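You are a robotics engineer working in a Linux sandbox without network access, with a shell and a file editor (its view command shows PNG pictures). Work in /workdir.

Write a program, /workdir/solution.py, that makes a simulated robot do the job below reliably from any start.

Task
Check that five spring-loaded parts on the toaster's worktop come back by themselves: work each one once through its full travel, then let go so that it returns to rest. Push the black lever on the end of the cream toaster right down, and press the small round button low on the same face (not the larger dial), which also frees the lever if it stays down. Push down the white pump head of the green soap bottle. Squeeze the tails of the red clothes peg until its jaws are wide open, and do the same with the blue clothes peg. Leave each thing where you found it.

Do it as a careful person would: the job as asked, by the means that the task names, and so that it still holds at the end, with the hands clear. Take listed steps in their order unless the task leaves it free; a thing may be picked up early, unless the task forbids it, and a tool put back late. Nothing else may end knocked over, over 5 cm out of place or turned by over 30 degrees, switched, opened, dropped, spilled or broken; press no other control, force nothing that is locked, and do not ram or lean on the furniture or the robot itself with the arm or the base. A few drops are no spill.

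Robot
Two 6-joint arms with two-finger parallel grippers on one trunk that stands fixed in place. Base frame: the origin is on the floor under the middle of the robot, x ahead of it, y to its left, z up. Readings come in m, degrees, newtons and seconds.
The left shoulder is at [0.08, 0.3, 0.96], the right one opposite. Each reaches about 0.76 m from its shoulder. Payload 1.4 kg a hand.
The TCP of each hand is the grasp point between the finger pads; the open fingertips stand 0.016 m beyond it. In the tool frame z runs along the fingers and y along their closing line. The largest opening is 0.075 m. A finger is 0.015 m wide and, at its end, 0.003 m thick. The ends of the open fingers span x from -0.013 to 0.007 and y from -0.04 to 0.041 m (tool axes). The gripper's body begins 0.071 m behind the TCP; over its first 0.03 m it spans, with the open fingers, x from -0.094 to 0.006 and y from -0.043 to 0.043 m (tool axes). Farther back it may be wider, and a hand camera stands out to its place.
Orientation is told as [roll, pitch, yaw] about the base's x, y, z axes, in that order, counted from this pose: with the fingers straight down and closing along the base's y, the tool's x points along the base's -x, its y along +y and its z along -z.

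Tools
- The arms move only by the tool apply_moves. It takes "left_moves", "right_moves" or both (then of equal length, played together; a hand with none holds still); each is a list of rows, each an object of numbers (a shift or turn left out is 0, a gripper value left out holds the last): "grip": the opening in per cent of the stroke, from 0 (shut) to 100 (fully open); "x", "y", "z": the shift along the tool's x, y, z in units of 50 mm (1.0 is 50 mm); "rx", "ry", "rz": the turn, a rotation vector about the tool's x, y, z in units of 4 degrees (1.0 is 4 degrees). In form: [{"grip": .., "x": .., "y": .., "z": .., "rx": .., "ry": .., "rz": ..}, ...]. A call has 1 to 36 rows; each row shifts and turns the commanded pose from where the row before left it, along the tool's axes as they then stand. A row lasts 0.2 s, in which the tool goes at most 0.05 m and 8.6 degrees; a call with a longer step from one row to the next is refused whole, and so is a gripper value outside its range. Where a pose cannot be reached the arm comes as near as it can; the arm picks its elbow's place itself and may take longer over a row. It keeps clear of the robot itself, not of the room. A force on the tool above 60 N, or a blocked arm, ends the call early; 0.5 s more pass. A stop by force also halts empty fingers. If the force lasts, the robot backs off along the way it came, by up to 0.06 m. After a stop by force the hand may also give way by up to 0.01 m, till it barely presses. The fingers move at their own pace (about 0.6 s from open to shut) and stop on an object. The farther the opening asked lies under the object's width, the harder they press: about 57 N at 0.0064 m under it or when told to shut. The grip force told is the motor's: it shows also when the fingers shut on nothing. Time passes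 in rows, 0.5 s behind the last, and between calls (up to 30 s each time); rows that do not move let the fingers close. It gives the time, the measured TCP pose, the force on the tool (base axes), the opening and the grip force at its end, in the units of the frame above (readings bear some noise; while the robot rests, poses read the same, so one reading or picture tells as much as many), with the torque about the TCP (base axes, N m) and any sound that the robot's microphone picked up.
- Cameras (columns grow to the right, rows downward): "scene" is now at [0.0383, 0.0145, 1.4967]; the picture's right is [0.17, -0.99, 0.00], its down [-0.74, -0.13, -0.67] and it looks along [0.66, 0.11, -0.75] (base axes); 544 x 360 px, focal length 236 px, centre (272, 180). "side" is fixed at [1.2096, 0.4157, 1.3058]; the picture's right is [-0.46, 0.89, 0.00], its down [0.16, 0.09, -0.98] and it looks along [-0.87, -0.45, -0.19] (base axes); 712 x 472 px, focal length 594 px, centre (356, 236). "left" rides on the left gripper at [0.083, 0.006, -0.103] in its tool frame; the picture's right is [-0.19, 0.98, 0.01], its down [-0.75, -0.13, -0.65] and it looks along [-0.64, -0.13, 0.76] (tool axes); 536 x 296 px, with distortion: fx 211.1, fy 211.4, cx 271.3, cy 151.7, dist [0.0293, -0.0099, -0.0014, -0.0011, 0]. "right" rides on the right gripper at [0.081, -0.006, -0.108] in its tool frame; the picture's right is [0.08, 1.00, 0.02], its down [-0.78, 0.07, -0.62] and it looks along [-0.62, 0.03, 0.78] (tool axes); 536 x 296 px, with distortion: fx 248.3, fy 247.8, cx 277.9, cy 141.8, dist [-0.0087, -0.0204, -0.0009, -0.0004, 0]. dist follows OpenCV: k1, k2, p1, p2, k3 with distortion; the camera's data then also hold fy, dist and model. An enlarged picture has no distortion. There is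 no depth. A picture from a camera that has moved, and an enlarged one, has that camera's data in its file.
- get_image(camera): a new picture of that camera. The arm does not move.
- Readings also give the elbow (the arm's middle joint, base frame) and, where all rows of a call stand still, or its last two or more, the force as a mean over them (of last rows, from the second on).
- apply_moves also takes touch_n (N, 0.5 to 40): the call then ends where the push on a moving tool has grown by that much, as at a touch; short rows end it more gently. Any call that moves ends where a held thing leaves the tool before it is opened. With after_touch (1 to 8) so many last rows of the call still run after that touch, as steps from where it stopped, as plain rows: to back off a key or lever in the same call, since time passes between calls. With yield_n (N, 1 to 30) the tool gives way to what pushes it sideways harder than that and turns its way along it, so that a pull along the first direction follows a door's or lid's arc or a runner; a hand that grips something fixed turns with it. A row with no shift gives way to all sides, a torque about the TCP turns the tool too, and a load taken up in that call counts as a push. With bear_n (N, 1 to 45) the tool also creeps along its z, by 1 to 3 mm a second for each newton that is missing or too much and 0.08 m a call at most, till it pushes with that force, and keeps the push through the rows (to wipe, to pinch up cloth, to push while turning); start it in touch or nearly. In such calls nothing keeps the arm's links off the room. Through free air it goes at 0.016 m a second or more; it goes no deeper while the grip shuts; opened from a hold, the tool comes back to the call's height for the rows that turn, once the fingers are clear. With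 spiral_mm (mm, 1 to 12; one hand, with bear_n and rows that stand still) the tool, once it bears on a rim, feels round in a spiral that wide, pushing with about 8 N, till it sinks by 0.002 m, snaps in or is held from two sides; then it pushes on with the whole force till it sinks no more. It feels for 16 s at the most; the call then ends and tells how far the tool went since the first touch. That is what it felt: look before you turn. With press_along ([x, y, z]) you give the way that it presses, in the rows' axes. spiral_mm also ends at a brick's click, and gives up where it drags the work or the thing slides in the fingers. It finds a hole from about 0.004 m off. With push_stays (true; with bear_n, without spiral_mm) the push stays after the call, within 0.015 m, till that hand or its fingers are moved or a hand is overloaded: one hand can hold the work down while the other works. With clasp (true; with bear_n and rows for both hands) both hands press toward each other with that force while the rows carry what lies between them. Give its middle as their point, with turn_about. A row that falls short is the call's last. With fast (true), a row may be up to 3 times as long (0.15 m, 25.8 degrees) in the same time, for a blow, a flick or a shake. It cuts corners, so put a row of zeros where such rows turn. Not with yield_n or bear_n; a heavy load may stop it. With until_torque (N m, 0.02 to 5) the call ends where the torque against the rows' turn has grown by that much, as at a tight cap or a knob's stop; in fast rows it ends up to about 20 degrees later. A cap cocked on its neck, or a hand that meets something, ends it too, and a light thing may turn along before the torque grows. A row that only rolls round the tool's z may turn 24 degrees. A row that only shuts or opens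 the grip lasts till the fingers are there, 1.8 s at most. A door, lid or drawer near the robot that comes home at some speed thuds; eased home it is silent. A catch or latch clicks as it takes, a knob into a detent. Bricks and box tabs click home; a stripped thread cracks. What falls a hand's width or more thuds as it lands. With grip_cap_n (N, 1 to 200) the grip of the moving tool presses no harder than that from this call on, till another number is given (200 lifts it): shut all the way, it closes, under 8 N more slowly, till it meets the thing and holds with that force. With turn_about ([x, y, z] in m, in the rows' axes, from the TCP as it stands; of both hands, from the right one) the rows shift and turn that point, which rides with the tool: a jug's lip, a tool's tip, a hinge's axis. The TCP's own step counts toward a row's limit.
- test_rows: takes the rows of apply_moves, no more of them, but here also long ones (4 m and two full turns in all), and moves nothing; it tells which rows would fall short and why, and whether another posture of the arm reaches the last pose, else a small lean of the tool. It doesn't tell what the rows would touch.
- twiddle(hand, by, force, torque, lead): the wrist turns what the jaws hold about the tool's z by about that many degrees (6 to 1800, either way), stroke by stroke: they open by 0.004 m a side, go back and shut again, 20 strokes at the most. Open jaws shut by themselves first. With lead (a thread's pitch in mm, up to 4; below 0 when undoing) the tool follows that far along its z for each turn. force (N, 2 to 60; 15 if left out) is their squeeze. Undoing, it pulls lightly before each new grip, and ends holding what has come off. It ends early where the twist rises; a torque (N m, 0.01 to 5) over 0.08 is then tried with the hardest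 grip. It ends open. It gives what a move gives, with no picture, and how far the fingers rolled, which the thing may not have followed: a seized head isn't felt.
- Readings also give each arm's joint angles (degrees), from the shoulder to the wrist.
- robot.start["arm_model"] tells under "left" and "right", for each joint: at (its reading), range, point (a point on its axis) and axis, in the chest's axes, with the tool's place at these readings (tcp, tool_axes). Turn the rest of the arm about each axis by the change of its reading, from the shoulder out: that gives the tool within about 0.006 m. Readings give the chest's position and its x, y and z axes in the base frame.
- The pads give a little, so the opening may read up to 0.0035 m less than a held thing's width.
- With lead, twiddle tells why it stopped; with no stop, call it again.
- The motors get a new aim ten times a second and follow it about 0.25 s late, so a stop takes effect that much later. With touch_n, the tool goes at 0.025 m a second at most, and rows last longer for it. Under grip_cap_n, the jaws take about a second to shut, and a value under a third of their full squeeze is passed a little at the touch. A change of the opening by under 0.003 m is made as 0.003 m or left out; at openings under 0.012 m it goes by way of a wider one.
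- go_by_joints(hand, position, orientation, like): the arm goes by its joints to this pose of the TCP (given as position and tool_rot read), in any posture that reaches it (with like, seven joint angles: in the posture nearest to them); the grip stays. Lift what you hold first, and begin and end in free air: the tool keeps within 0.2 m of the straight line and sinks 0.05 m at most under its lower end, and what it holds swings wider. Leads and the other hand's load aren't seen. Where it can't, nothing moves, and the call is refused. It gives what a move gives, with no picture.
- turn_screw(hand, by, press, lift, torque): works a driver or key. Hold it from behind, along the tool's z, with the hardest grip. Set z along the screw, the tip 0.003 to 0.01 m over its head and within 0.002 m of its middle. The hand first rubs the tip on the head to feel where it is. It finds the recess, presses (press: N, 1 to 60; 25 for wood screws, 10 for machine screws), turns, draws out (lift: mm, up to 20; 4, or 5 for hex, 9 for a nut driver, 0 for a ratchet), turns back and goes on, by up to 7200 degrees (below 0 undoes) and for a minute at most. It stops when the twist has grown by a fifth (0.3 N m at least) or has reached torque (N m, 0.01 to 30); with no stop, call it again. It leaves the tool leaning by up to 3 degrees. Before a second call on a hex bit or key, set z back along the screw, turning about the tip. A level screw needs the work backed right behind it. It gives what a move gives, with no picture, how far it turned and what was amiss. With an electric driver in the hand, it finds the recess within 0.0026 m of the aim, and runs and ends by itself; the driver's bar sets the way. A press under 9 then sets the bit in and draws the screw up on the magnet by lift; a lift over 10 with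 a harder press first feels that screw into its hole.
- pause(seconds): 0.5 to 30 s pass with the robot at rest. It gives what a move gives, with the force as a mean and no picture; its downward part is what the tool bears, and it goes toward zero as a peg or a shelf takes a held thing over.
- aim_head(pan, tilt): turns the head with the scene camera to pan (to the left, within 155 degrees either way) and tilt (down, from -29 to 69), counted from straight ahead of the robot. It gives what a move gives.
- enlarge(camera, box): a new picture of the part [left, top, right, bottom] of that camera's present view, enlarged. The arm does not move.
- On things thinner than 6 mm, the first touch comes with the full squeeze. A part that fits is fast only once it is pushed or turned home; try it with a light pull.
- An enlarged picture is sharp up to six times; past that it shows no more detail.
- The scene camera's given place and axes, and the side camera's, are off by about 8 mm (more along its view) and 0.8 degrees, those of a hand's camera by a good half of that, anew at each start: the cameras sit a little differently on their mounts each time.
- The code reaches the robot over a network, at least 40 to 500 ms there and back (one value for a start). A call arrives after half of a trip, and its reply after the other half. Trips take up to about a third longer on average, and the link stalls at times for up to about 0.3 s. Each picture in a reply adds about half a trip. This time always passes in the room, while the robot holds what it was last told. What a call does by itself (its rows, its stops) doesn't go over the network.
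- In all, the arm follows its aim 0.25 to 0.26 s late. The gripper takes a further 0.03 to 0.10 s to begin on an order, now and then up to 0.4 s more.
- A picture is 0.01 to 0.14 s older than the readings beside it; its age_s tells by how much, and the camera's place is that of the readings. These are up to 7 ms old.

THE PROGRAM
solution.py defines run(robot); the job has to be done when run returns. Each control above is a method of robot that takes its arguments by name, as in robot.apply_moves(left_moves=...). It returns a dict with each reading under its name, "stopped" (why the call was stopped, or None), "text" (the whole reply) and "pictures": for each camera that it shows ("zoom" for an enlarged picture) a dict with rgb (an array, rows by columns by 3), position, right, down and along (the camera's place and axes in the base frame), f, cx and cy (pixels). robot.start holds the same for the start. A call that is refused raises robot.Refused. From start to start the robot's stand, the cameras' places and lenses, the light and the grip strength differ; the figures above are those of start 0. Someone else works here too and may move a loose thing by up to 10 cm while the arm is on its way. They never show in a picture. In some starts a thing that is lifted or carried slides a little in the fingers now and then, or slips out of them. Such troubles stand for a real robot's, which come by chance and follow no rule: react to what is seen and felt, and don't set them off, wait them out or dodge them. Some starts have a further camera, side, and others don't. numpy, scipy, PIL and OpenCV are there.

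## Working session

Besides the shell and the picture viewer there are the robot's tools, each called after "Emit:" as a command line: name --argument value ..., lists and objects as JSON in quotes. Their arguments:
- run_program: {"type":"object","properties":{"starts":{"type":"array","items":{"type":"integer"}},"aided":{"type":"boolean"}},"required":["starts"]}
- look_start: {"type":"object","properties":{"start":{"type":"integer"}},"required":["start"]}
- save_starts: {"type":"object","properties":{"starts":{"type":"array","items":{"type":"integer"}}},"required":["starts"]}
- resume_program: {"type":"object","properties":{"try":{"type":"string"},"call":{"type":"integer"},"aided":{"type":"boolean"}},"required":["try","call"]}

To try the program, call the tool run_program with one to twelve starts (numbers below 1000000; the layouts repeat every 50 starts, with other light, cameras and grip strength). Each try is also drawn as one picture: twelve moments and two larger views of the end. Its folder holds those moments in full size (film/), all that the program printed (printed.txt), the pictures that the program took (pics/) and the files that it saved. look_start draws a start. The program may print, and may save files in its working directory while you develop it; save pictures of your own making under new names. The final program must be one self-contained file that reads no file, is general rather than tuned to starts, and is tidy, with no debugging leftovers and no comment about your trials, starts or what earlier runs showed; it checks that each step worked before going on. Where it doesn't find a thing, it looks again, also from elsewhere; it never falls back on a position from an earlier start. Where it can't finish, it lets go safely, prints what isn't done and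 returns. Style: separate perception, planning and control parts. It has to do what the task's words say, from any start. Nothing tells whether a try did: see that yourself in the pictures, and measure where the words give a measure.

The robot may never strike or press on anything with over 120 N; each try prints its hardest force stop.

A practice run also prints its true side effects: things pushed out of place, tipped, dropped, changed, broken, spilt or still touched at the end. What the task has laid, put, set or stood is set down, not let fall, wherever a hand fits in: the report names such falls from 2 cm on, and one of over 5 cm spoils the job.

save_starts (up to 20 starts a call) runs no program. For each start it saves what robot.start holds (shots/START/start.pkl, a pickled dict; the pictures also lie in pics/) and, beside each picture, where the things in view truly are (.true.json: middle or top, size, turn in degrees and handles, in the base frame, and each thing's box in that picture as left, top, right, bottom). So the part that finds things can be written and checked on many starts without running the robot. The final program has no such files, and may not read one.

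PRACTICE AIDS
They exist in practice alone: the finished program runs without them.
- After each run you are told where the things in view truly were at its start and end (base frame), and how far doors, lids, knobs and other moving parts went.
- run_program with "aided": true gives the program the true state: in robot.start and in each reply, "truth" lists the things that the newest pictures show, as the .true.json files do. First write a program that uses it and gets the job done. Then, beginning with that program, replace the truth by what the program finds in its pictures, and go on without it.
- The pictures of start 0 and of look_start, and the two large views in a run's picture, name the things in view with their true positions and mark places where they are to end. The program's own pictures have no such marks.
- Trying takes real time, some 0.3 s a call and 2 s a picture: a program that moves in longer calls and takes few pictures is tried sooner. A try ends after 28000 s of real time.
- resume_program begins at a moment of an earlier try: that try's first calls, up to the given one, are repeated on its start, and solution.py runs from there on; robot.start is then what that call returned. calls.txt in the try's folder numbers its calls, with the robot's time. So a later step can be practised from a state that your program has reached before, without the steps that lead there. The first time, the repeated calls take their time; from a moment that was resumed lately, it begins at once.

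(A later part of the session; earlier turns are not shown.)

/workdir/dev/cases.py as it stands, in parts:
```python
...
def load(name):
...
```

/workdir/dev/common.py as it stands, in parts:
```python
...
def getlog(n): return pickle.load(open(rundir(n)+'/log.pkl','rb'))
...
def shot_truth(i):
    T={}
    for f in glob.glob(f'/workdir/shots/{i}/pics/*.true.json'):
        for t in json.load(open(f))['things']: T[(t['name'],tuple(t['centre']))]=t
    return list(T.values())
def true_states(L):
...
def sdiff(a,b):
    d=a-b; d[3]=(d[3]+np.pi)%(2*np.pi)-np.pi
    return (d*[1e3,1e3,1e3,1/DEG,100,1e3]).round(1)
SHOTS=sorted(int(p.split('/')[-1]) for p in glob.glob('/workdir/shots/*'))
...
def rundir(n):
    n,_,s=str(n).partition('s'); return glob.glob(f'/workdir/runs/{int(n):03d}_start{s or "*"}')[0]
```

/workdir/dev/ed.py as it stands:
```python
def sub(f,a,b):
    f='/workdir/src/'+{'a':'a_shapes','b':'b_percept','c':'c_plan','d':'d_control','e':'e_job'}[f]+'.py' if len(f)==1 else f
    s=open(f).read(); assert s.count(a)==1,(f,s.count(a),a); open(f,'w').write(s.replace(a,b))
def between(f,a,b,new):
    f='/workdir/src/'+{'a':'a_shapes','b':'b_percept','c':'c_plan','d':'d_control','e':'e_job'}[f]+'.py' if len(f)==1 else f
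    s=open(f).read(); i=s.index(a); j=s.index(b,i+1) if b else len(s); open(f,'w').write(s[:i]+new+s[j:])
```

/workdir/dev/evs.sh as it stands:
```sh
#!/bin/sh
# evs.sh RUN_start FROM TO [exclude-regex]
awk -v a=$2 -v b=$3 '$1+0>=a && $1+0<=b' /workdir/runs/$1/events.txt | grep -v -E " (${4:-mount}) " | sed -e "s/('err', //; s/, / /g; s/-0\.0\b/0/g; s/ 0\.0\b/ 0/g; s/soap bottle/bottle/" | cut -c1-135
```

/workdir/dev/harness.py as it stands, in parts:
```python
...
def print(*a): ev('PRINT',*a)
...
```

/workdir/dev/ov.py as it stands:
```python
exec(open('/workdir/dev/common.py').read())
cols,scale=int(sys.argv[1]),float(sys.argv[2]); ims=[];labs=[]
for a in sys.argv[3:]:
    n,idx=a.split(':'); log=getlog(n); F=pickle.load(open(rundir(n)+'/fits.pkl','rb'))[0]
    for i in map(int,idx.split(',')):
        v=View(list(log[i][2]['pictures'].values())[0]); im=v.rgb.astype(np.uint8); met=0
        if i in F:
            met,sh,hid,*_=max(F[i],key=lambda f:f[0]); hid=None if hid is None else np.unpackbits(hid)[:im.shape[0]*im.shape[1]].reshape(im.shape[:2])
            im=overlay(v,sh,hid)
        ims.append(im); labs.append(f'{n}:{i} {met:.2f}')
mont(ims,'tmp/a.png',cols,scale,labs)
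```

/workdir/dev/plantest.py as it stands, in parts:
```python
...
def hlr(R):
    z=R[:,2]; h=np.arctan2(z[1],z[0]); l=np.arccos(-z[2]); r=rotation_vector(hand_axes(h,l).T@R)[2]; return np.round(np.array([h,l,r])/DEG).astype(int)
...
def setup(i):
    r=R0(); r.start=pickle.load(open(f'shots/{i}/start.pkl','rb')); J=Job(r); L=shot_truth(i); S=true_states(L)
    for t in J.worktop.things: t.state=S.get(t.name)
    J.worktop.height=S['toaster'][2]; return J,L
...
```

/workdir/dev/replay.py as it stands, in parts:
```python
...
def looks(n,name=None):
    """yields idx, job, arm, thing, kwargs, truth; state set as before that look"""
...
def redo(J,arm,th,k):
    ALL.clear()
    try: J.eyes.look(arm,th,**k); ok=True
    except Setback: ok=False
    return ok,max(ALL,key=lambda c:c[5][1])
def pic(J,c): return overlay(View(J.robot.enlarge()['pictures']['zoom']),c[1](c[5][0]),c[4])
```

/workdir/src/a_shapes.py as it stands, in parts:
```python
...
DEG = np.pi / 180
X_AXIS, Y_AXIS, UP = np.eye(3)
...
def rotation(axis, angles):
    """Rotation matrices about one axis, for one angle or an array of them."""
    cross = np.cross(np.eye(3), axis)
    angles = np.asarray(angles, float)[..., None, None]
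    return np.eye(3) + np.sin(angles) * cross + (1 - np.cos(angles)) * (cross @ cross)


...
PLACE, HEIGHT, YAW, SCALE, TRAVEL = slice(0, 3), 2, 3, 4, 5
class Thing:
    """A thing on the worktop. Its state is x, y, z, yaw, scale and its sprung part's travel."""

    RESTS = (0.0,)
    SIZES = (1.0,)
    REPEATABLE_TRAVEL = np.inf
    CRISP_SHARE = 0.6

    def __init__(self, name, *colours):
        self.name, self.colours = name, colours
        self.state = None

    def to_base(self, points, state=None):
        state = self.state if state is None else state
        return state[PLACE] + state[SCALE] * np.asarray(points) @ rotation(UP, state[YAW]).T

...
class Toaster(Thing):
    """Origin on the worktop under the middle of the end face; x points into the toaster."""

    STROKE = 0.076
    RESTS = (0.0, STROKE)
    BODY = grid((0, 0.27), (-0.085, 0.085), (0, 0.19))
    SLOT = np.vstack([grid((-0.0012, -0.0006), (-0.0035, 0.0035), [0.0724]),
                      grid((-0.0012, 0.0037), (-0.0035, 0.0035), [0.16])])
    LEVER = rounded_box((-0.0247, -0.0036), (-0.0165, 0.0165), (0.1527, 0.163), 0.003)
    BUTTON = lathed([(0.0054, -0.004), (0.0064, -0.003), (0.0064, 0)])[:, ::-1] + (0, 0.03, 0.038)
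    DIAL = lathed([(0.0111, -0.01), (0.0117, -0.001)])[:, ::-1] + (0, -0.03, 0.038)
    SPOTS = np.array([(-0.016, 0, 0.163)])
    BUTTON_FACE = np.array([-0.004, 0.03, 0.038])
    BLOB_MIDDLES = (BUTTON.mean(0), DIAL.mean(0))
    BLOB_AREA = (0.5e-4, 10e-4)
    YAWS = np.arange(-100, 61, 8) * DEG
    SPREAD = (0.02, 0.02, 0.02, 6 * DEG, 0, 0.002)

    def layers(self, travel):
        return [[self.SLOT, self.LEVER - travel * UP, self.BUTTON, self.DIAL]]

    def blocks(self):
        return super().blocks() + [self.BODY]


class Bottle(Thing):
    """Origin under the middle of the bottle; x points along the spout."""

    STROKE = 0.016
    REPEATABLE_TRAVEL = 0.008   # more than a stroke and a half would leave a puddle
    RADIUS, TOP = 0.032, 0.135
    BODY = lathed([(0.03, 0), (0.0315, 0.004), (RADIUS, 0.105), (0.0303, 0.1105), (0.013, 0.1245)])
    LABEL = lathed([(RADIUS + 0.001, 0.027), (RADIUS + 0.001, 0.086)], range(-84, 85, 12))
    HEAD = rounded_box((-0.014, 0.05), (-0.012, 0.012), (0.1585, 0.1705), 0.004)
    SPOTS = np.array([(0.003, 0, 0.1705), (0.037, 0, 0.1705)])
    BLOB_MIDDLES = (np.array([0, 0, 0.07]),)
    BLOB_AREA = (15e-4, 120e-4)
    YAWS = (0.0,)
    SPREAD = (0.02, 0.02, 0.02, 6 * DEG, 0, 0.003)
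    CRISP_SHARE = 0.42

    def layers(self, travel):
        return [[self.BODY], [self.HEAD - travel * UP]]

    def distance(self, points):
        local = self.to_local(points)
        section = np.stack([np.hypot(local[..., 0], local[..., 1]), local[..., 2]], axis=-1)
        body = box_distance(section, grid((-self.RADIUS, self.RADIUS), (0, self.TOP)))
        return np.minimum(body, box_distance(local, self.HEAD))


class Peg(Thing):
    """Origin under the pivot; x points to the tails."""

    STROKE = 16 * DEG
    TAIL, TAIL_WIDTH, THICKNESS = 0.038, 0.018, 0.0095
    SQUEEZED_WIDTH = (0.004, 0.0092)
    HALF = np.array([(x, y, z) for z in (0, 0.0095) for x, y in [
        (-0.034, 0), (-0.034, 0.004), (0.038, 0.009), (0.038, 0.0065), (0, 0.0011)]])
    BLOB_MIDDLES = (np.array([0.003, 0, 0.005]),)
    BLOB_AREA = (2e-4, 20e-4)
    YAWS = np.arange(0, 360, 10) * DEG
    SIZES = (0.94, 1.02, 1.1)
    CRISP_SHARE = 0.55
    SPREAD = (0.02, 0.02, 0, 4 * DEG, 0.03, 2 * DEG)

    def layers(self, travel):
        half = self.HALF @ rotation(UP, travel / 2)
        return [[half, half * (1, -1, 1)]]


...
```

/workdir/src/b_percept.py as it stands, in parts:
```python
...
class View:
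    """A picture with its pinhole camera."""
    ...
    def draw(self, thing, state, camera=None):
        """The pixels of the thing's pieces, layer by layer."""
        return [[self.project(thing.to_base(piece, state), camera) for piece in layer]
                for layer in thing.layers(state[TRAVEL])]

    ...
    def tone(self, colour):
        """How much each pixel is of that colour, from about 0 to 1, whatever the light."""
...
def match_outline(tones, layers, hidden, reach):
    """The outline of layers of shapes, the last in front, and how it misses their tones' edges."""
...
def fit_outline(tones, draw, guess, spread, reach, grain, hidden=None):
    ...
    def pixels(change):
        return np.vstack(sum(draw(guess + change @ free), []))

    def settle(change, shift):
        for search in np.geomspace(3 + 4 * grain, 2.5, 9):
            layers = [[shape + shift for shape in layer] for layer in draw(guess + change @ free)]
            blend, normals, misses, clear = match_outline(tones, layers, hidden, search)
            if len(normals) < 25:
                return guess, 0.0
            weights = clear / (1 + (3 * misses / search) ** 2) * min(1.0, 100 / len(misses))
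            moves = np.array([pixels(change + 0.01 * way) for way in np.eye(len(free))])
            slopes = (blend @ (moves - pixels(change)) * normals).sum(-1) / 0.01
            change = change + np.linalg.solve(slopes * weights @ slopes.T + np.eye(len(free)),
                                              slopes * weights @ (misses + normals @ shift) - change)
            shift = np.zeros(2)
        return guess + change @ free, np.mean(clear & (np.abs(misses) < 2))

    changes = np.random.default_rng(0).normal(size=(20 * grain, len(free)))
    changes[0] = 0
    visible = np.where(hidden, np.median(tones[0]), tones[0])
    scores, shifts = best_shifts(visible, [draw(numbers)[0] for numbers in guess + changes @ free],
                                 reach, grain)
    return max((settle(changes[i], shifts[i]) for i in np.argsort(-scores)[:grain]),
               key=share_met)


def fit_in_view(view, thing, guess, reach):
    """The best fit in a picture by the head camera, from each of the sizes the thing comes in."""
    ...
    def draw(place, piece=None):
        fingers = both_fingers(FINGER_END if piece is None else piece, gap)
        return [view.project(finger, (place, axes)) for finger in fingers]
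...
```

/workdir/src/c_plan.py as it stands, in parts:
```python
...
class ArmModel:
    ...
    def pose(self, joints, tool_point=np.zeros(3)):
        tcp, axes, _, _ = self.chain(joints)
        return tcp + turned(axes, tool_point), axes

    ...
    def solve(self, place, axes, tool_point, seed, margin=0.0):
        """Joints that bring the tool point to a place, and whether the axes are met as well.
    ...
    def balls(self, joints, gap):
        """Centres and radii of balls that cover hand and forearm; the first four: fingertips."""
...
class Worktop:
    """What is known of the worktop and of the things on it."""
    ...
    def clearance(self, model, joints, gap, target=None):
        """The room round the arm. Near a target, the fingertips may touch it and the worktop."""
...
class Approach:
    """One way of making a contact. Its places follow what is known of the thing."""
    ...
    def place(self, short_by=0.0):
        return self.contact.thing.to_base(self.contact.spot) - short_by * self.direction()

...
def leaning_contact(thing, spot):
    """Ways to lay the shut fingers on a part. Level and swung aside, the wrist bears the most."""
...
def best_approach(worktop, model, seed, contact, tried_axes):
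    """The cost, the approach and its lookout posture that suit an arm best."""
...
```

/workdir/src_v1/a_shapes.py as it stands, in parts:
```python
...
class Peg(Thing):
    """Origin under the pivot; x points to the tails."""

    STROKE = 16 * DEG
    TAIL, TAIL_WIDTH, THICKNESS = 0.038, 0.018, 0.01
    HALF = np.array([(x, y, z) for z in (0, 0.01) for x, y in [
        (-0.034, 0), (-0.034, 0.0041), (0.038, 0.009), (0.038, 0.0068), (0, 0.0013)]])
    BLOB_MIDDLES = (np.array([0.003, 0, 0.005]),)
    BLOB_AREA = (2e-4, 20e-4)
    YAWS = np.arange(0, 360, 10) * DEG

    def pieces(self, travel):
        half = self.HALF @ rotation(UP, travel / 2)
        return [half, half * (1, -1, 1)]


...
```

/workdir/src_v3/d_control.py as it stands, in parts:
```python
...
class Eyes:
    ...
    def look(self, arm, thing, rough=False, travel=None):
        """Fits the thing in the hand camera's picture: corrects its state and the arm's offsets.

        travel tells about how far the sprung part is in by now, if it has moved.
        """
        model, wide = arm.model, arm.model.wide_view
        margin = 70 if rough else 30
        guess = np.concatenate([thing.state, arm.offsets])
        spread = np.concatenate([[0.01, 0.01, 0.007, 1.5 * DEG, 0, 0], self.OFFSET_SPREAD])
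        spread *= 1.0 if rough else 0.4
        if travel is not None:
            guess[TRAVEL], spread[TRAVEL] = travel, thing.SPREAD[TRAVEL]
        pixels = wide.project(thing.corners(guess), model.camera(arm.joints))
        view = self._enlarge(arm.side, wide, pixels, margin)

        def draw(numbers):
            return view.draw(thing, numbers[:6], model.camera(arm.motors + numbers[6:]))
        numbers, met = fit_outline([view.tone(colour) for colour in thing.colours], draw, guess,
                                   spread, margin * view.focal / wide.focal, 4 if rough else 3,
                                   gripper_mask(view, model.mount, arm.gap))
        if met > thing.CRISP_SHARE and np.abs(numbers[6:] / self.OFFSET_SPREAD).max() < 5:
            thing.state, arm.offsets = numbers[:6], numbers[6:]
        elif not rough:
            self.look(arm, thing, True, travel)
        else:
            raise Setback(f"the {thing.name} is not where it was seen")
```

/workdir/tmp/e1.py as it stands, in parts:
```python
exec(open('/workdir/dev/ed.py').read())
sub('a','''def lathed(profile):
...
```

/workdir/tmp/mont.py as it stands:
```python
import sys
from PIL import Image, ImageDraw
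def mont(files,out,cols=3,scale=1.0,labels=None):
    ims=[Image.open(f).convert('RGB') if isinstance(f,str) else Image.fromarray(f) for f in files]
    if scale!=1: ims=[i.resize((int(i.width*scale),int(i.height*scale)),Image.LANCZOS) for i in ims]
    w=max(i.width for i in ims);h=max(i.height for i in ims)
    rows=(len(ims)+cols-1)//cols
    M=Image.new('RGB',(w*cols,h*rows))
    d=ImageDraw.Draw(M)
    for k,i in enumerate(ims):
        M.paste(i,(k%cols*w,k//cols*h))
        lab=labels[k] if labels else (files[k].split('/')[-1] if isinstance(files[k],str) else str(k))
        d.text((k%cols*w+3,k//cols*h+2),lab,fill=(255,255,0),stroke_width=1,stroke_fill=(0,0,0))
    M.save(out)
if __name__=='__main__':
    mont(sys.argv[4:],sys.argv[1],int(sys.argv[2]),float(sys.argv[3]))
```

```bash
cd /workdir && cat > tmp/both6.py <<'EOF'
exec(open('/workdir/dev/plantest.py').read().split("if __name__")[0])
J,L=setup(6); W=J.worktop; B=W.bottle
a=J.arms[0]; c=leaning_contact(B,B.SPOTS[0]); cost,ap,q=best_approach(W,a.model,a.rest,c,[])
qe,_=a.model.solve(ap.place(-0.01),ap.axes,ap.tool_point,q); busy=a.model.balls(qe,0)
a=J.arms[1]
for x in (0.037,0.028):
  c=leaning_contact(B,np.array([x,0,0.1705])); e=Approach(c,c.axes,c.tool_points)
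  for d in (0.016,-0.02):
    j,met=a.model.solve(e.place(-d),c.axes,c.tool_points,a.rest,margin=6*DEG)
    W.busy_arms={}; r0=W.clearance(a.model,j,0,B); W.busy_arms={0:busy}; r1=W.clearance(a.model,j,0,B)
    print(x,d,met.sum(),(met&(r0>0.005)).sum(),(met&(r1>0.005)).sum())
    print('  ',[(hlr(c.axes[i]).tolist(),int(r0[i]*1e3),int(r1[i]*1e3)) for i in np.flatnonzero(met) if hlr(c.axes[i])[1]==82])
EOF
python3 tmp/both6.py
```

```text
0.037 0.016 205 204 0
   [([-20, 82, 90], 17, -19), ([-16, 82, 90], 17, -18), ([-12, 82, 90], 17, -18), ([-8, 82, 90], 17, -23), ([-4, 82, 90], 17, -16), ([0, 82, 90], 17, -21), ([4, 82, -90], 14, -36), ([4, 82, 90], 16, -17), ([8, 82, -90], 13, -29), ([8, 82, 90], 16, -12), ([12, 82, -90], 13, -29), ([12, 82, 90], 15, -10), ([16, 82, -90], 13, -29), ([16, 82, 90], 14, -11), ([20, 82, -90], 13, -23), ([20, 82, 90], 13, -9), ([24, 82, -90], 13, -22), ([24, 82, 90], 13, -4), ([28, 82, -90], 14, -16), ([28, 82, 90], 13, 1), ([32, 82, -90], 14, -8), ([32, 82, 90], 13, 4), ([36, 82, -90], 15, -1), ([36, 82, 90], 13, 4), ([40, 82, -90], 16, 3), ([40, 82, 90], 13, 3), ([44, 82, -90], 17, 3), ([44, 82, 90], 14, 3), ([48, 82, -90], 17, 2), ([48, 82, 90], 15, 3), ([52, 82, -90], 18, 2), ([52, 82, 90], 16, 3), ([56, 82, -90], 18, 1), ([56, 82, 90], 16, 3), ([60, 82, -90], 18, 1), ([60, 82, 90], 17, 3), ([64, 82, -90], 18, 1), ([68, 82, -90], 18, 0), ([72, 82, -90], 18, 0), ([76, 82, -90], 18, 0), ([80, 82, -90], 17, 0), ([84, 82, -90], 17, 0)]
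0.037 -0.02 178 178 116
   [([-16, 82, 90], 31, -7), ([-12, 82, 90], 31, -1), ([-8, 82, 90], 30, 5), ([-4, 82, 90], 30, 12), ([0, 82, 90], 29, 11), ([4, 82, 90], 28, 11), ([8, 82, 90], 28, 9), ([12, 82, -90], 28, -11), ([12, 82, 90], 28, 6), ([16, 82, -90], 27, -19), ([16, 82, 90], 27, 5), ([20, 82, -90], 27, -24), ([20, 82, 90], 27, 7), ([24, 82, -90], 27, -21), ([24, 82, 90], 27, 10), ([28, 82, -90], 27, -14), ([28, 82, 90], 27, 13), ([32, 82, -90], 27, -6), ([32, 82, 90], 27, 13), ([36, 82, -90], 28, 0), ([36, 82, 90], 28, 13), ([40, 82, -90], 28, 5), ([40, 82, 90], 28, 13), ([44, 82, -90], 29, 12), ([44, 82, 90], 29, 13), ([48, 82, -90], 29, 15), ([48, 82, 90], 29, 13), ([52, 82, -90], 30, 14), ([52, 82, 90], 30, 14), ([56, 82, -90], 31, 14), ([56, 82, 90], 30, 14), ([60, 82, -90], 31, 14), ([64, 82, -90], 32, 14), ([68, 82, -90], 32, 14), ([72, 82, -90], 32, 14), ([76, 82, -90], 32, 14), ([80, 82, -90], 31, 14)]
0.028 0.016 188 184 0
   [([-16, 82, 90], 8, -13), ([-12, 82, 90], 8, -12), ([-8, 82, 90], 8, -15), ([-4, 82, 90], 8, -15), ([0, 82, 90], 8, -22), ([4, 82, 90], 7, -18), ([8, 82, -90], 7, -26), ([8, 82, 90], 7, -21), ([12, 82, -90], 8, -32), ([12, 82, 90], 6, -19), ([16, 82, -90], 10, -32), ([16, 82, 90], 5, -20), ([20, 82, -90], 11, -24), ([20, 82, 90], 6, -17), ([24, 82, -90], 12, -15), ([24, 82, 90], 8, -10), ([28, 82, -90], 13, -10), ([28, 82, 90], 9, -2), ([32, 82, -90], 14, -4), ([32, 82, 90], 11, -2), ([36, 82, -90], 14, 0), ([36, 82, 90], 12, -1), ([40, 82, -90], 14, 0), ([40, 82, 90], 13, -1), ([44, 82, -90], 13, 0), ([44, 82, 90], 14, 0), ([48, 82, -90], 13, 0), ([48, 82, 90], 15, 0), ([52, 82, -90], 12, 0), ([52, 82, 90], 16, 0), ([56, 82, -90], 12, 0), ([56, 82, 90], 16, 0), ([60, 82, -90], 13, 0), ([64, 82, -90], 14, 0), ([68, 82, -90], 15, 0),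 ([72, 82, -90], 17, 0), ([76, 82, -90], 18, 0), ([80, 82, -90], 17, -1)]
0.028 -0.02 165 165 107
   [([-12, 82, 90], 23, 0), ([-8, 82, 90], 23, 7), ([-4, 82, 90], 22, 12), ([0, 82, 90], 22, 11), ([4, 82, 90], 21, 10), ([8, 82, 90], 21, 5), ([12, 82, -90], 21, -16), ([12, 82, 90], 21, 2), ([16, 82, -90], 21, -13), ([16, 82, 90], 21, 1), ([20, 82, -90], 22, -16), ([20, 82, 90], 22, 2), ([24, 82, -90], 22, -15), ([24, 82, 90], 22, 6), ([28, 82, -90], 23, -9), ([28, 82, 90], 23, 11), ([32, 82, -90], 24, -2), ([32, 82, 90], 24, 12), ([36, 82, -90], 25, 5), ([36, 82, 90], 25, 13), ([40, 82, -90], 26, 10), ([40, 82, 90], 26, 13), ([44, 82, -90], 27, 13), ([44, 82, 90], 27, 13), ([48, 82, -90], 29, 13), ([48, 82, 90], 29, 13), ([52, 82, -90], 30, 14), ([52, 82, 90], 30, 13), ([56, 82, -90], 30, 14), ([60, 82, -90], 30, 14), ([64, 82, -90], 31, 13), ([68, 82, -90], 31, 13), ([72, 82, -90], 32, 13), ([76, 82, -90], 32, 13)]
```

```bash
cd /workdir && sh dev/evs.sh 015_start6 118 156 | grep -v head; echo; sh dev/evs.sh 015_start0 186 202;  python3 dev/ov.py 2 1.2 15s6:128,151 15s0:197,225
```

```text
123 plan red peg 1.9 [-5 36 0] tipover 0 askew 5
123 plan red peg 3.2 [0 36 0] tipover 0 askew 0
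124 grip left 0.036 0 rel None [0 0 0 0 0]
126 look red peg [0.99] [12.0 -5.1 1.0 -0.8 10.0 7.1]) off [-0.3 -0.1 -0.1 -0.1 0.5 1.5] rel [-19.5 33.5 73.9] trav 0.0071
127 go left miss [1.2 -2.1 0.1] rel [1.2 -2.1 30.1]
128 look red peg [0.86] [8.0 -5.4 1.1 -0.6 10.0 7.1]) off [-0.4 0 -0.1 0 -0.7 1.7] rel [3.2 -4.1 27.4] trav 0.0071
129 go left miss [-0.4 0.8 -7.7] rel [-0.4 0.8 6.3]
130 look red peg [0.94] [6.1 -6.5 0.9 -0.6 10.0 7.1]) off [-0.5 0.1 0 0.5 -1.4 1.9] rel [-1.2 1.6 4.3] trav 0.0071
131 bear 0 rel [-1.6 2.9 3.9] F [5.3 -3.1 1.7] [0 0 0 0 0]
132 bear 0 rel [-0.1 1.7 2.4] F [4.4 -3.8 5.6] [0 0 0 0 0]
133 bear 0 rel [-0.5 1.1 2.5] F [1.2 -1.7 5.8] [0 0 0 0 0]
134 grip left 0 42.8 rel [0.8 -3.1 1.2] [0 0 0 0 0]
134 DID squeeze red peg None [('l' 0 0 [0.8 -3.1 1.2])] [0 0 0 0 0]
134 PRINT red peg: the fingers shut to 0 mm not on the tails' ends
135 grip left 0.0358 0 rel [1.5 14.4 2.7] [0 0 0 0 0]
136 go left miss [0.2 -0.7 2.3] rel [1.7 13.6 24.3]
137 go left miss [-0.1 0.8 -2.5] rel [-24.9 26.0 67.5]
144 plan red peg 3.5 [-6 36 -7] tipover -4 askew 0
144 plan red peg 4.6 [5 36 0] tipover 0 askew -5
145 grip left 0.0362 0.1 rel None [0 0 0 0 0]
147 look red peg [0.99] [12.2 -5.3 1.1 -1.0 10.0 7.3]) off [-0.5 -0.2 -0.1 -0.4 -0.2 1.3] rel [-24.3 36.7 72.7] trav 0.0073
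148 go left miss [-1.7 0.8 0.9] rel [-1.7 0.8 30.9]
149 look red peg [0.76] [8.2 -3.3 0.6 -0.9 10.0 7.3]) off [-0.5 0 0 0.2 -0.9 1.1] rel [-1.0 -1.3 27.8] trav 0.0073
150 go left miss [-0.7 0.1 -2.3] rel [-0.7 0.1 11.7]
151 look red peg [0.8] [5.7 -2.2 -0.2 -0.9 10.0 7.3]) off [-0.5 0.1 0.1 0.9 -1.3 1.2] rel [-1.6 -0.2 9.8] trav 0.0073
152 bear 0 rel [1.3 0.4 5.0] F [7.8 -4.8 2.1] [0 0 0 0 0]
153 bear 0 rel [1.4 0.3 4.1] F [7.3 -5.5 1.0] [0 0 0 0 0]
154 bear 0 rel [2.2 -0.4 3.7] F [4.8 -4.3 4.8] [0 0 0 0 0]
155 grip left 0 41.0 rel [1.7 -0.5 3.6] [0 0 0 0 0]
155 DID squeeze red peg None [('l' 0 0 [1.7 -0.5 3.6])] [0 0 0 0 0]
155 PRINT red peg: the fingers shut to 0 mm not on the tails' ends
156 grip left 0.036 0 rel [2.4 -5.1 3.5] [0 0 0 0 0]

186 head toaster [0.98] [-16.9 -3.4 10.1 -1.6 0 -0.4])
187 head bottle [0.81] [-9.3 -3.5 10.4 -1.9 0 0.4])
188 head red peg [1.0 1.0 0.99] [-14.0 -0.9 10.1 -1.7 0.5 6.6])
189 head blue peg [0.99 0.99 1.0] [-15.7 -0.9 10.1 -0.9 -1.4 4.6])
189 plan blue peg 5.8 [-45 45 17] tipover 12 askew 5
189 plan blue peg 3.0 [-41 32 8] tipover 4 askew -5
190 grip right 0.036 0.1 rel None [0 0 0 0 0]
192 look blue peg [0.91] [-19.0 -20.5 -20.1 0 -1.4 4.6]) off [0.6 -2.7 -1.0 9.5 -4.7 -5.1] rel [-91.6 -44.5 96.4] trav 0.0046
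193 go right miss [-8.3 5.0 7.2] rel [-9.1 -3.3 37.2]
194 look blue peg [0.83] [-26.8 -15.6 -11.4 0 -1.4 4.6]) off [0.3 -1.1 -0.2 9.7 -4.4 -5.2] rel [1.8 -6.9 11.2] trav 0.0046
195 go right miss [-1.4 -1.5 -1.7] rel [0.3 -2.0 12.3]
196 look blue peg [0.85] [-30.8 -13.9 -10.0 0.2 -1.4 4.6]) off [0.1 -0.8 -0.1 9.7 -4.1 -4.8] rel [6.2 -1.0 7.9] trav 0.0046
197 go right miss [-0.5 -0.1 -4.6] rel [-0.3 -0.4 9.4]
198 look blue peg [0.88] [-31.7 -14.5 -11.6 0.3 -1.4 4.6]) off [0.1 -0.9 -0.2 10.0 -4.4 -4.7] rel [-1.1 -0.1 12.3] trav 0.0046
199 bear 0 rel [1.9 0.4 9.9] F [5.9 4.3 1.8] [0 0 0 0 0]
200 bear 0 rel [1.4 0.6 9.1] F [3.2 3.4 4.6] [0 0 0 0 0]
201 bear 0 rel [2.9 0.2 8.3] F [3.7 3.8 7.6] [0 0 0 0 0]
202 grip right 0 43.4 rel [1.1 0.3 4.9] [0 0 0 0 0]
202 DID squeeze blue peg None [('r' 0 0 [1.1 0.3 4.9])] [0 0 0 0 0]
202 PRINT blue peg: the fingers shut to 0 mm not on the tails' endsTraceback (most recent call last):
  File "/workdir/dev/ov.py", line 6, in <module>
    v=View(list(log[i][2]['pictures'].values())[0]); im=v.rgb.astype(np.uint8); met=0
           ~~~~~~~~~~~~~~~~~~~~~~~~~~~~~~~~~~~~^^^
IndexError: list index out of range
```

```bash
cd /workdir && python3 dev/ov.py 3 0.9 15s6:122,126,130 15s0:192,194,198
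```

```text
(no output)
```

View /workdir/tmp/a.png

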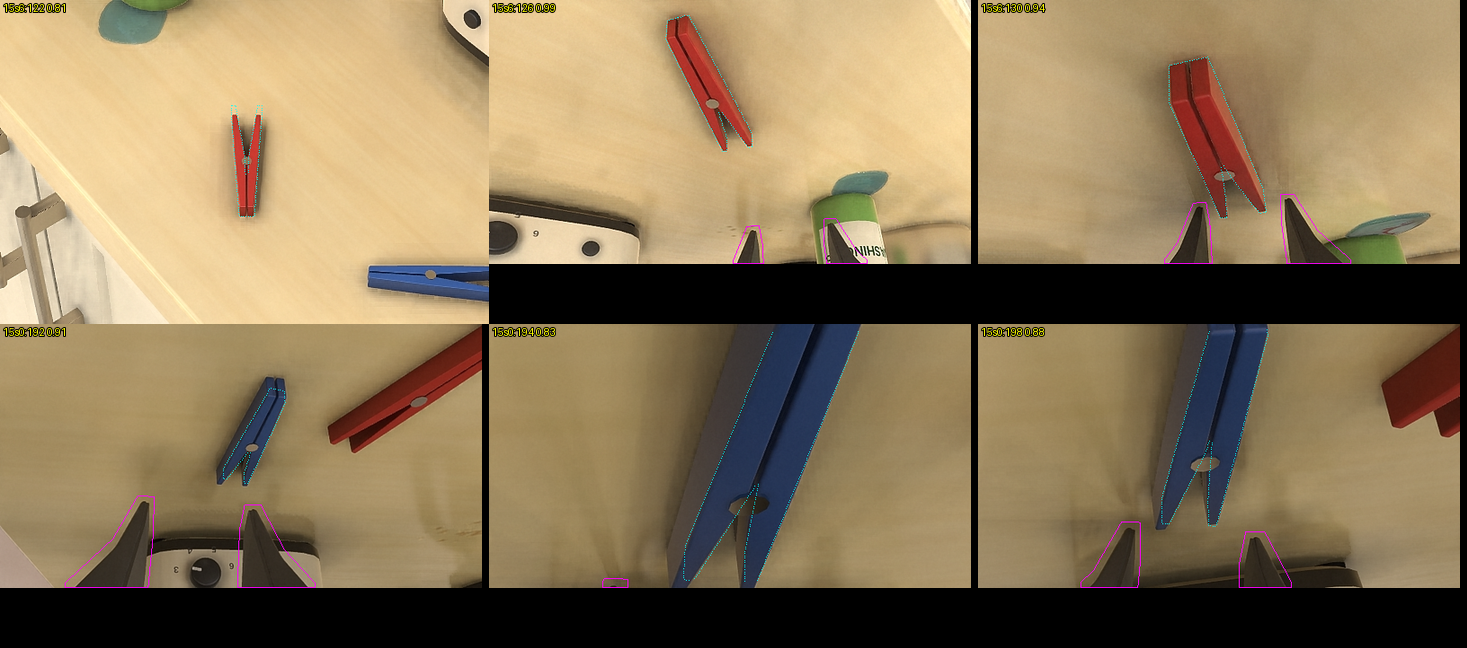

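```bash
cd /workdir && grep -h "head red" runs/015_start6/events.txt | head -8 | cut -c1-120; cat dev/surveytest.py dev/fittest.py; cat > tmp/sz.py <<'EOF'
exec(open('/workdir/dev/common.py').read())
for i in SHOTS:
    print(i,[t['size'] for t in shot_truth(i) if t['name']=='clothes peg'],end='; ')
EOF
python3 tmp/sz.py
```

```text
 12 head red peg [0.8, 0.79, 0.8] ('err', [9.5, 3.1, 0.1, -1.0, 9.9, 8.0])
 48 head red peg [0.79, 0.76, 0.79] ('err', [5.5, 3.1, 0.8, -1.1, 0.8, 7.0])
 75 head red peg [0.78, 0.79, 0.8] ('err', [9.6, 3.1, 0.1, -1.0, 9.9, 7.0])
122 head red peg [0.79, 0.79, 0.81] ('err', [9.6, 3.1, 0.1, -1.0, 10.0, 7.1])
143 head red peg [0.78, 0.79, 0.81] ('err', [9.6, 3.1, 0.0, -1.0, 10.0, 7.3])
164 head red peg [0.79, 0.79, 0.8] ('err', [9.7, 3.1, 0.0, -1.0, 10.0, 7.0])
189 head red peg [0.79, 0.79, 0.8] ('err', [9.6, 3.1, 0.0, -1.0, 10.0, 7.3])
212 head red peg [0.78, 0.78, 0.8] ('err', [9.6, 3.1, 0.1, -1.0, 10.0, 7.1])
exec(open('/workdir/dev/common.py').read())
import time
for d in sorted(glob.glob('/workdir/runs/008_*')):
    log=pickle.load(open(d+'/log.pkl','rb')); D=pickle.load(open(d+'/data.pkl','rb')); W=Worktop(); v=View(log[D[0][1]][2]['pictures']['zoom']); t0=time.time(); o=[]
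    for t,e in zip(W.things,D[1:5]):
        S=sightings(v,t,W.height)
        if not S: o.append('NONE'); continue
        st,met=fit_in_view(View(log[e[1]][2]['pictures']['zoom']),t,S[0],30)
        if t is W.toaster: W.height=st[2]
        o.append(f'{met:.2f} '+' '.join(f'{x:.0f}' if i<4 else f'{x:.1f}' for i,x in enumerate(sdiff(st,e[3]))))
    print(d[-2:],' | '.join(o),f'{time.time()-t0:.1f}s')
exec(open('/workdir/dev/cases.py').read())
for nm in sys.argv[1:]:
    C=load(nm)
    for c in C: fit(c,True)
    C.sort(key=lambda c:c['met']); print(nm,np.mean([c['met'] for c in C]).round(2),[(c['tag'],round(float(c['met']),2)) for c in C[:6]])
show(C[:3])
0 [[0.009, 0.073, 0.01], [0.009, 0.073, 0.01]]; 1 [[0.009, 0.077, 0.011], [0.009, 0.077, 0.011]]; 2 [[0.009, 0.076, 0.01], [0.009, 0.076, 0.01]]; 3 [[0.008, 0.068, 0.009], [0.008, 0.068, 0.009]]; 4 [[0.009, 0.077, 0.011], [0.009, 0.077, 0.011]]; 5 [[0.008, 0.069, 0.01], [0.008, 0.069, 0.01]]; 6 [[0.009, 0.076, 0.011], [0.009, 0.076, 0.011]]; 7 [[0.009, 0.078, 0.011], [0.009, 0.078, 0.011]]; 8 [[0.008, 0.067, 0.009]]; 9 [[0.009, 0.076, 0.011], [0.009, 0.076, 0.011]]; 10 [[0.009, 0.074, 0.01], [0.009, 0.074, 0.01]]; 11 [[0.008, 0.067, 0.009], [0.008, 0.067, 0.009]]; 12 [[0.008, 0.07, 0.01], [0.008, 0.07, 0.01]]; 13 [[0.009, 0.074, 0.01], [0.009, 0.074, 0.01]]; 14 [[0.008, 0.067, 0.009], [0.008, 0.067, 0.009]]; 15 [[0.009, 0.077, 0.011], [0.009, 0.077, 0.011]]; 16 [[0.008, 0.067, 0.009], [0.008, 0.067, 0.009]]; 17 [[0.009, 0.077, 0.011], [0.009, 0.077, 0.011]]; 18 [[0.009, 0.072, 0.01], [0.009, 0.072, 0.01]]; 19 [[0.008, 0.071, 0.01], [0.008, 0.071, 0.01]]; 50 [[0.009, 0.073, 0.01], [0.009, 0.073, 0.01]]; 51 [[0.009, 0.077, 0.011], [0.009, 0.077, 0.011]]; 60 [[0.009, 0.074, 0.01], [0.009, 0.074, 0.01]]; 63 [[0.009, 0.074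, 0.01], [0.009, 0.074, 0.01]]; 100 [[0.009, 0.073, 0.01], [0.009, 0.073, 0.01]]; 101 [[0.009, 0.077, 0.011], [0.009, 0.077, 0.011]]; 110 [[0.009, 0.074, 0.01], [0.009, 0.074, 0.01]]; 113 [[0.009, 0.074, 0.01], [0.009, 0.074, 0.01]]; 1000 [[0.009, 0.073, 0.01], [0.009, 0.073, 0.01]]; 1001 [[0.009, 0.077, 0.011], [0.009, 0.077, 0.011]]; 
```

```bash
cd /workdir && cat > tmp/tn.py <<'EOF'
exec(open('/workdir/dev/common.py').read())
ims=[]
for n,i,c,box in (('15s6',122,'red',(200,100,350,260)),('15s0',192,'blue',(200,40,350,200))):
    v=View(getlog(n)[i][2]['pictures']['zoom']); l,t,r,b=box
    ims+= [v.rgb[t:b,l:r].astype(np.uint8), np.repeat(np.clip((v.tone(c)[t:b,l:r]+.2)/1.2*255,0,255).astype(np.uint8)[...,None],3,2)]
mont(ims,'tmp/a.png',4,2.2,['']*4)
EOF
python3 tmp/tn.py
```

```text
(no output)
```

View /workdir/tmp/a.png

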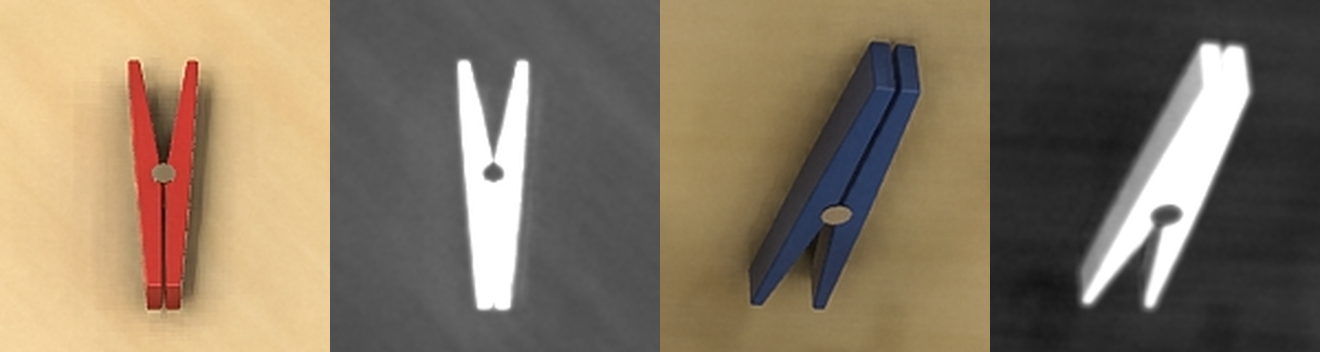

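```bash
cd /workdir && cat > dev/headtest.py <<'EOF'
# refit all head close-ups with their recorded guesses
exec(open('/workdir/dev/common.py').read())
import re
name=sys.argv[1]; worst=[]
for d in sorted(sum([glob.glob(f'/workdir/runs/{r}_*') for r in sys.argv[2:]],[])):
    log=pickle.load(open(d+'/log.pkl','rb')); F=pickle.load(open(d+'/fits.pkl','rb'))[0]; W=Worktop(); R={}
    for e in open(d+'/events.txt'):
        m=re.match(r' *(\d+) head ([a-z ]+) \[',e)
        if not m or name not in m[2]: continue
        i=int(m[1]); th=[t for t in W.things if t.name==m[2]][0]
        if len(R.get(th.name,[]))>=4: continue
        S={}
        for c,k,r in log[:i+1]: S.update(true_states(r.get('truth',[])))
        v=View(log[i][2]['pictures']['zoom']); st,met=fit_in_view(v,th,F[i][0][3],30)
        R.setdefault(th.name,[]).append(np.r_[met,sdiff(st,S[th.name])])
    print(d.split('/')[-1],*[f"{k}: met {np.min(v,0)[0]:.2f} yaw {np.min(v,0)[4]:.1f}..{np.max(v,0)[4]:.1f} scale {np.min(v,0)[5]:.1f}..{np.max(v,0)[5]:.1f} z {np.mean(v,0)[3]:.0f} tr {np.mean(v,0)[6]:.1f} |" for k,v in R.items()])
EOF
python3 dev/headtest.py peg 012 015; cat > tmp/e2.py <<'EOF'
exec(open('/workdir/dev/ed.py').read())
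sub('a','return [[self.BODY], [self.HEAD','return [[self.BODY], [self.LABEL], [self.HEAD')
between('b','    def settle(change, shift):','    changes = np.random','''    def settle(change, shift):
        bleed = 0.0     # pixels by which blur spreads the tones past the outline
        for search in np.geomspace(3 + 4 * grain, 2.5, 9):
            layers = [[shape + shift for shape in layer] for layer in draw(guess + change @ free)]
            blend, normals, misses, clear = match_outline(tones, layers, hidden, search)
            if len(normals) < 25:
                return guess, 0.0
            misses, unknowns = misses - bleed, np.append(change, bleed)
            weights = clear / (1 + (3 * misses / search) ** 2) * min(1.0, 100 / len(misses))
            moves = np.array([pixels(change + 0.01 * way) for way in np.eye(len(free))])
            slopes = (blend @ (moves - pixels(change)) * normals).sum(-1) / 0.01
            slopes = np.vstack([slopes, np.ones(len(misses))])
            unknowns += np.linalg.solve(slopes * weights @ slopes.T + np.eye(len(unknowns)),
                                        slopes * weights @ (misses + normals @ shift) - unknowns)
            change, bleed, shift = unknowns[:-1], unknowns[-1], np.zeros(2)
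        return guess + change @ free, np.mean(clear & (np.abs(misses) < 2))

''')
EOF
python3 tmp/e2.py; echo; python3 dev/headtest.py peg 012 015
```

```text
012_start5 red peg: met 0.99 yaw 0.7..0.8 scale 0.4..1.0 z -5 tr 4.2 | blue peg: met 1.00 yaw 0.8..0.9 scale -0.7..-0.3 z -5 tr 5.9 |
012_start9 red peg: met 0.99 yaw -0.2..-0.1 scale -0.2..0.1 z 1 tr 6.4 | blue peg: met 0.93 yaw 0.9..1.0 scale -2.9..-2.4 z 1 tr 9.2 |
015_start0 red peg: met 1.00 yaw -0.9..-0.9 scale 0.4..0.5 z 10 tr 3.4 | blue peg: met 0.99 yaw -0.9..-0.9 scale -1.8..-1.4 z 10 tr 4.7 |
015_start2 red peg: met 0.98 yaw -0.9..-0.9 scale 0.5..1.0 z -16 tr 6.1 | blue peg: met 0.80 yaw -0.5..179.5 scale -1.4..1.9 z -16 tr 74.2 |
015_start3 red peg: met 0.99 yaw -0.0..-0.0 scale 0.7..0.7 z -13 tr 6.0 | blue peg: met 0.89 yaw -0.2..-0.2 scale -2.4..-1.8 z -13 tr 10.1 |
015_start6 red peg: met 0.79 yaw -1.1..-1.0 scale 0.8..10.0 z 0 tr 7.3 | blue peg: met 0.99 yaw -1.1..-1.1 scale -1.1..-0.6 z 0 tr 4.8 |
015_start7 red peg: met 1.00 yaw -0.2..-0.2 scale 0.1..0.2 z 5 tr 8.1 | blue peg: met 0.99 yaw -0.5..-0.5 scale -0.9..-0.5 z 5 tr 5.5 |
015_start8 red peg: met 1.00 yaw -0.6..-0.6 scale 1.6..1.7 z 8 tr 1.4 | blue peg: met 0.94 yaw -0.2..-0.1 scale -2.3..-1.7 z 8 tr -1.9 |

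012_start5 red peg: met 1.00 yaw 0.7..0.7 scale -1.3..-0.5 z -5 tr 0.3 | blue peg: met 1.00 yaw 0.8..0.9 scale -0.8..-0.3 z -5 tr 5.9 |
012_start9 red peg: met 0.99 yaw -0.1..-0.1 scale -0.7..-0.5 z 1 tr 7.8 | blue peg: met 0.95 yaw 0.9..1.1 scale -3.2..-2.9 z 1 tr 9.2 |
015_start0 red peg: met 1.00 yaw -1.0..-0.9 scale -1.2..-1.0 z 10 tr 3.0 | blue peg: met 1.00 yaw -1.0..-1.0 scale -2.7..-2.6 z 10 tr 2.0 |
015_start2 red peg: met 0.98 yaw -0.9..-0.9 scale -1.2..-0.7 z -16 tr 4.4 | blue peg: met 0.86 yaw -0.5..179.5 scale -3.8..-1.8 z -16 tr 71.8 |
015_start3 red peg: met 0.99 yaw 0.0..0.1 scale -1.0..-0.4 z -13 tr 6.8 | blue peg: met 0.91 yaw -0.2..-0.2 scale -2.9..-2.2 z -13 tr 8.6 |
015_start6 red peg: met 0.91 yaw -1.0..-1.0 scale -4.3..-2.9 z 0 tr 6.2 | blue peg: met 0.99 yaw -1.0..-1.0 scale -2.0..-1.3 z 0 tr 2.8 |
015_start7 red peg: met 1.00 yaw -0.3..-0.2 scale -1.9..-1.4 z 5 tr 4.1 | blue peg: met 0.98 yaw -0.6..-0.6 scale -2.0..-1.7 z 5 tr 1.1 |
015_start8 red peg: met 1.00 yaw -0.6..-0.6 scale 0.3..1.0 z 8 tr 2.5 | blue peg: met 0.94 yaw -0.2..-0.1 scale -1.7..-1.1 z 8 tr -0.8 |
```

```bash
cd /workdir && cat > tmp/tn.py <<'EOF'
exec(open('/workdir/dev/common.py').read())
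ims=[]; W=Worktop(); labs=[]
for a in sys.argv[1:]:
    n,i,c=a.split(':'); i=int(i); F=pickle.load(open(rundir(n)+'/fits.pkl','rb'))[0]
    v=View(getlog(n)[i][2]['pictures']['zoom']); th=[t for t in W.pegs if c in t.name][0]
    st,met=fit_in_view(v,th,F[i][0][3],30); sh=v.draw(th,st)[0]; m=np.vstack(sh).mean(0).astype(int); l,t=m-75; labs.append(f'{a} {met:.2f} {st[4]:.3f}')
    im=cv2.resize(v.rgb[t:t+150,l:l+150].astype(np.uint8),None,fx=4,fy=4,interpolation=cv2.INTER_NEAREST)
    for s in sh: cv2.polylines(im,[cv2.convexHull(np.round((s-(l,t)+.5)*4-.5).astype(np.int32))],True,(0,255,255),1)
    ims.append(im)
mont(ims,'tmp/a.png',3,0.8,labs)
EOF
grep "head blue" runs/015_start3/events.txt runs/012_start9/events.txt | head -20 | cut -c1-100 | sed -n '1p;9p'; python3 tmp/tn.py 15s6:122:red 15s3:13:blue 12s9:13:blue
```

```text
runs/015_start3/events.txt: 13 head blue peg [0.88, 0.89, 0.88] ('err', [2.6, -0.3, -13.5, -0.2, -1.
runs/012_start9/events.txt: 72 head blue peg [0.94, 0.95, 0.93] ('err', [-17.1, -3.9, 1.0, 1.0, -2.7
```

View /workdir/tmp/a.png

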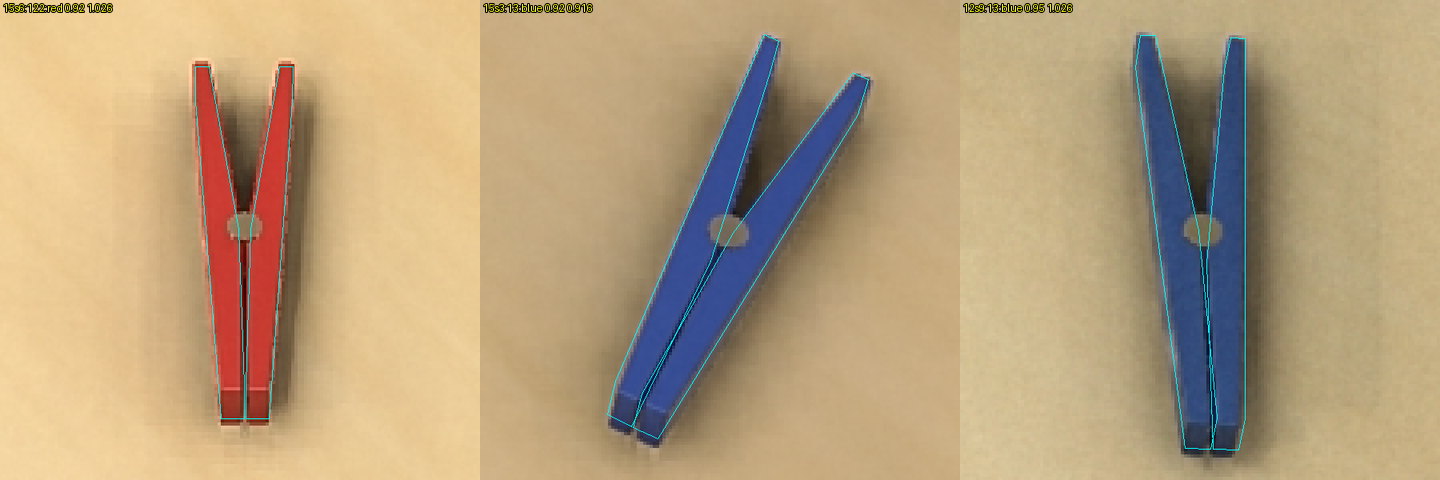

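```bash
cd /workdir && cat > tmp/e3.py <<'EOF'
exec(open('/workdir/dev/ed.py').read())
sub('a','''    HALF = np.array([(x, y, z) for z in (0, 0.0095) for x, y in [
        (-0.034, 0), (-0.034, 0.004), (0.038, 0.009), (0.038, 0.0065), (0, 0.0011)]])''','''    HALF = np.array([(x, y, z) for z in (0, THICKNESS) for x, y in [
        (-0.034, 0), (-0.034, 0.004), (0.038, 0.009), (0.038, 0.0065), (-0.007, 0)]])''')
sub('a','0.038, 0.018, 0.0095','0.038, 0.018, 0.01')
sub('a','SPREAD = (0.02, 0.02, 0, 4 * DEG, 0.03, 2 * DEG)','SPREAD = (0.02, 0.02, 0, 4 * DEG, 0.03, 0)')
sub('a','''    SPREAD = (0.02, 0.02, 0.02, 6 * DEG, 0, 0.003)
''','')
sub('a','''    SPREAD = (0.02, 0.02, 0.02, 6 * DEG, 0, 0.002)
''','')
sub('a','''    SIZES = (1.0,)
''','''    SIZES = (1.0,)
    SPREAD = (0.02, 0.02, 0.02, 6 * DEG, 0, 0)
''')
sub('d','travel, thing.SPREAD[TRAVEL]','travel, 0.003')
EOF
python3 tmp/e3.py; python3 dev/headtest.py peg 012 015 | sed 's/ tr [0-9.-]*//g'
cat > dev/handtest.py <<'EOF'
# replay hand looks in sequence (each chain starts at a rough look) and print met + finger place in the thing's frame
exec(open('/workdir/dev/replay.py').read())
name=sys.argv[1]; M=[]
for n in sys.argv[2:]:
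    F,D,L=pickle.load(open(rundir(n)+'/fits.pkl','rb')); LL={l[0]:l for l in L}; prev=None; out=[]
    for idx,J,arm,th,k,tr in looks(n,name):
        if prev and not k['rough']: th.state,arm.offsets=prev
        else:
            out.append(f'\n  {idx} {th.name[:4]}'); th.state[5]=round(th.state[5]/th.STROKE)*th.STROKE
            if 'peg' in name and tr is not None: th.state[4]=tr[4]
        ok,c=redo(J,arm,th,k); prev=th.state,arm.offsets; M.append((c[5][1],n,idx,pic(J,c)))
        r=(arm.model.pose(arm.joints,LL[idx][10])[0]-th.to_base(LL[idx][11]))@rotation(UP,th.state[3])*1e3
        out.append(f'{c[5][1]:.2f}'+('' if ok else '!')+f'({r[0]:.0f} {r[1]:.0f} {r[2]:.1f})'+(f'o{np.abs(arm.offsets).max()/DEG:.0f}'))
    print(n,*out)
M.sort(key=lambda m:m[0]); mont([m[3] for m in M[:6]],'tmp/a.png',3,0.8,[f'{m[1]}:{m[2]} {m[0]:.2f}' for m in M[:6]])
EOF
python3 dev/handtest.py peg 15s0 15s2 15s3 15s7 15s8
```

```text
012_start5 red peg: met 1.00 yaw 0.6..0.8 scale -1.2..0.1 z -5 | blue peg: met 1.00 yaw 0.8..0.9 scale -0.5..-0.1 z -5 |
012_start9 red peg: met 1.00 yaw -0.1..-0.1 scale -1.0..-0.8 z 1 | blue peg: met 0.97 yaw 1.0..1.1 scale -4.9..-2.5 z 1 |
015_start0 red peg: met 1.00 yaw -1.0..-1.0 scale -0.9..-0.7 z 10 | blue peg: met 1.00 yaw -1.0..-1.0 scale -2.6..-2.5 z 10 |
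015_start2 red peg: met 0.99 yaw -1.0..-0.9 scale -1.3..-0.8 z -16 | blue peg: met 0.60 yaw -0.5..175.9 scale -2.1..-1.6 z -16 |
015_start3 red peg: met 1.00 yaw 0.0..0.1 scale -0.8..-0.7 z -13 | blue peg: met 0.93 yaw -0.3..-0.2 scale -3.9..-2.8 z -13 |
015_start6 red peg: met 0.96 yaw -1.0..-1.0 scale -2.6..-2.3 z 0 | blue peg: met 1.00 yaw -1.1..-1.1 scale -1.7..-1.6 z 0 |
015_start7 red peg: met 1.00 yaw -0.3..-0.3 scale -1.7..-1.6 z 5 | blue peg: met 0.99 yaw -0.6..-0.5 scale -2.5..-2.1 z 5 |
015_start8 red peg: met 1.00 yaw -0.5..-0.5 scale 0.5..0.7 z 8 | blue peg: met 0.94 yaw -0.2..-0.0 scale -1.6..0.6 z 8 |Traceback (most recent call last):
  File "/workdir/dev/handtest.py", line 11, in <module>
    ok,c=redo(J,arm,th,k); prev=th.state,arm.offsets; M.append((c[5][1],n,idx,pic(J,c)))
                                                                              ~~~^^^^^
  File "<string>", line 28, in pic
AttributeError: 'Job' object has no attribute 'robot'
```

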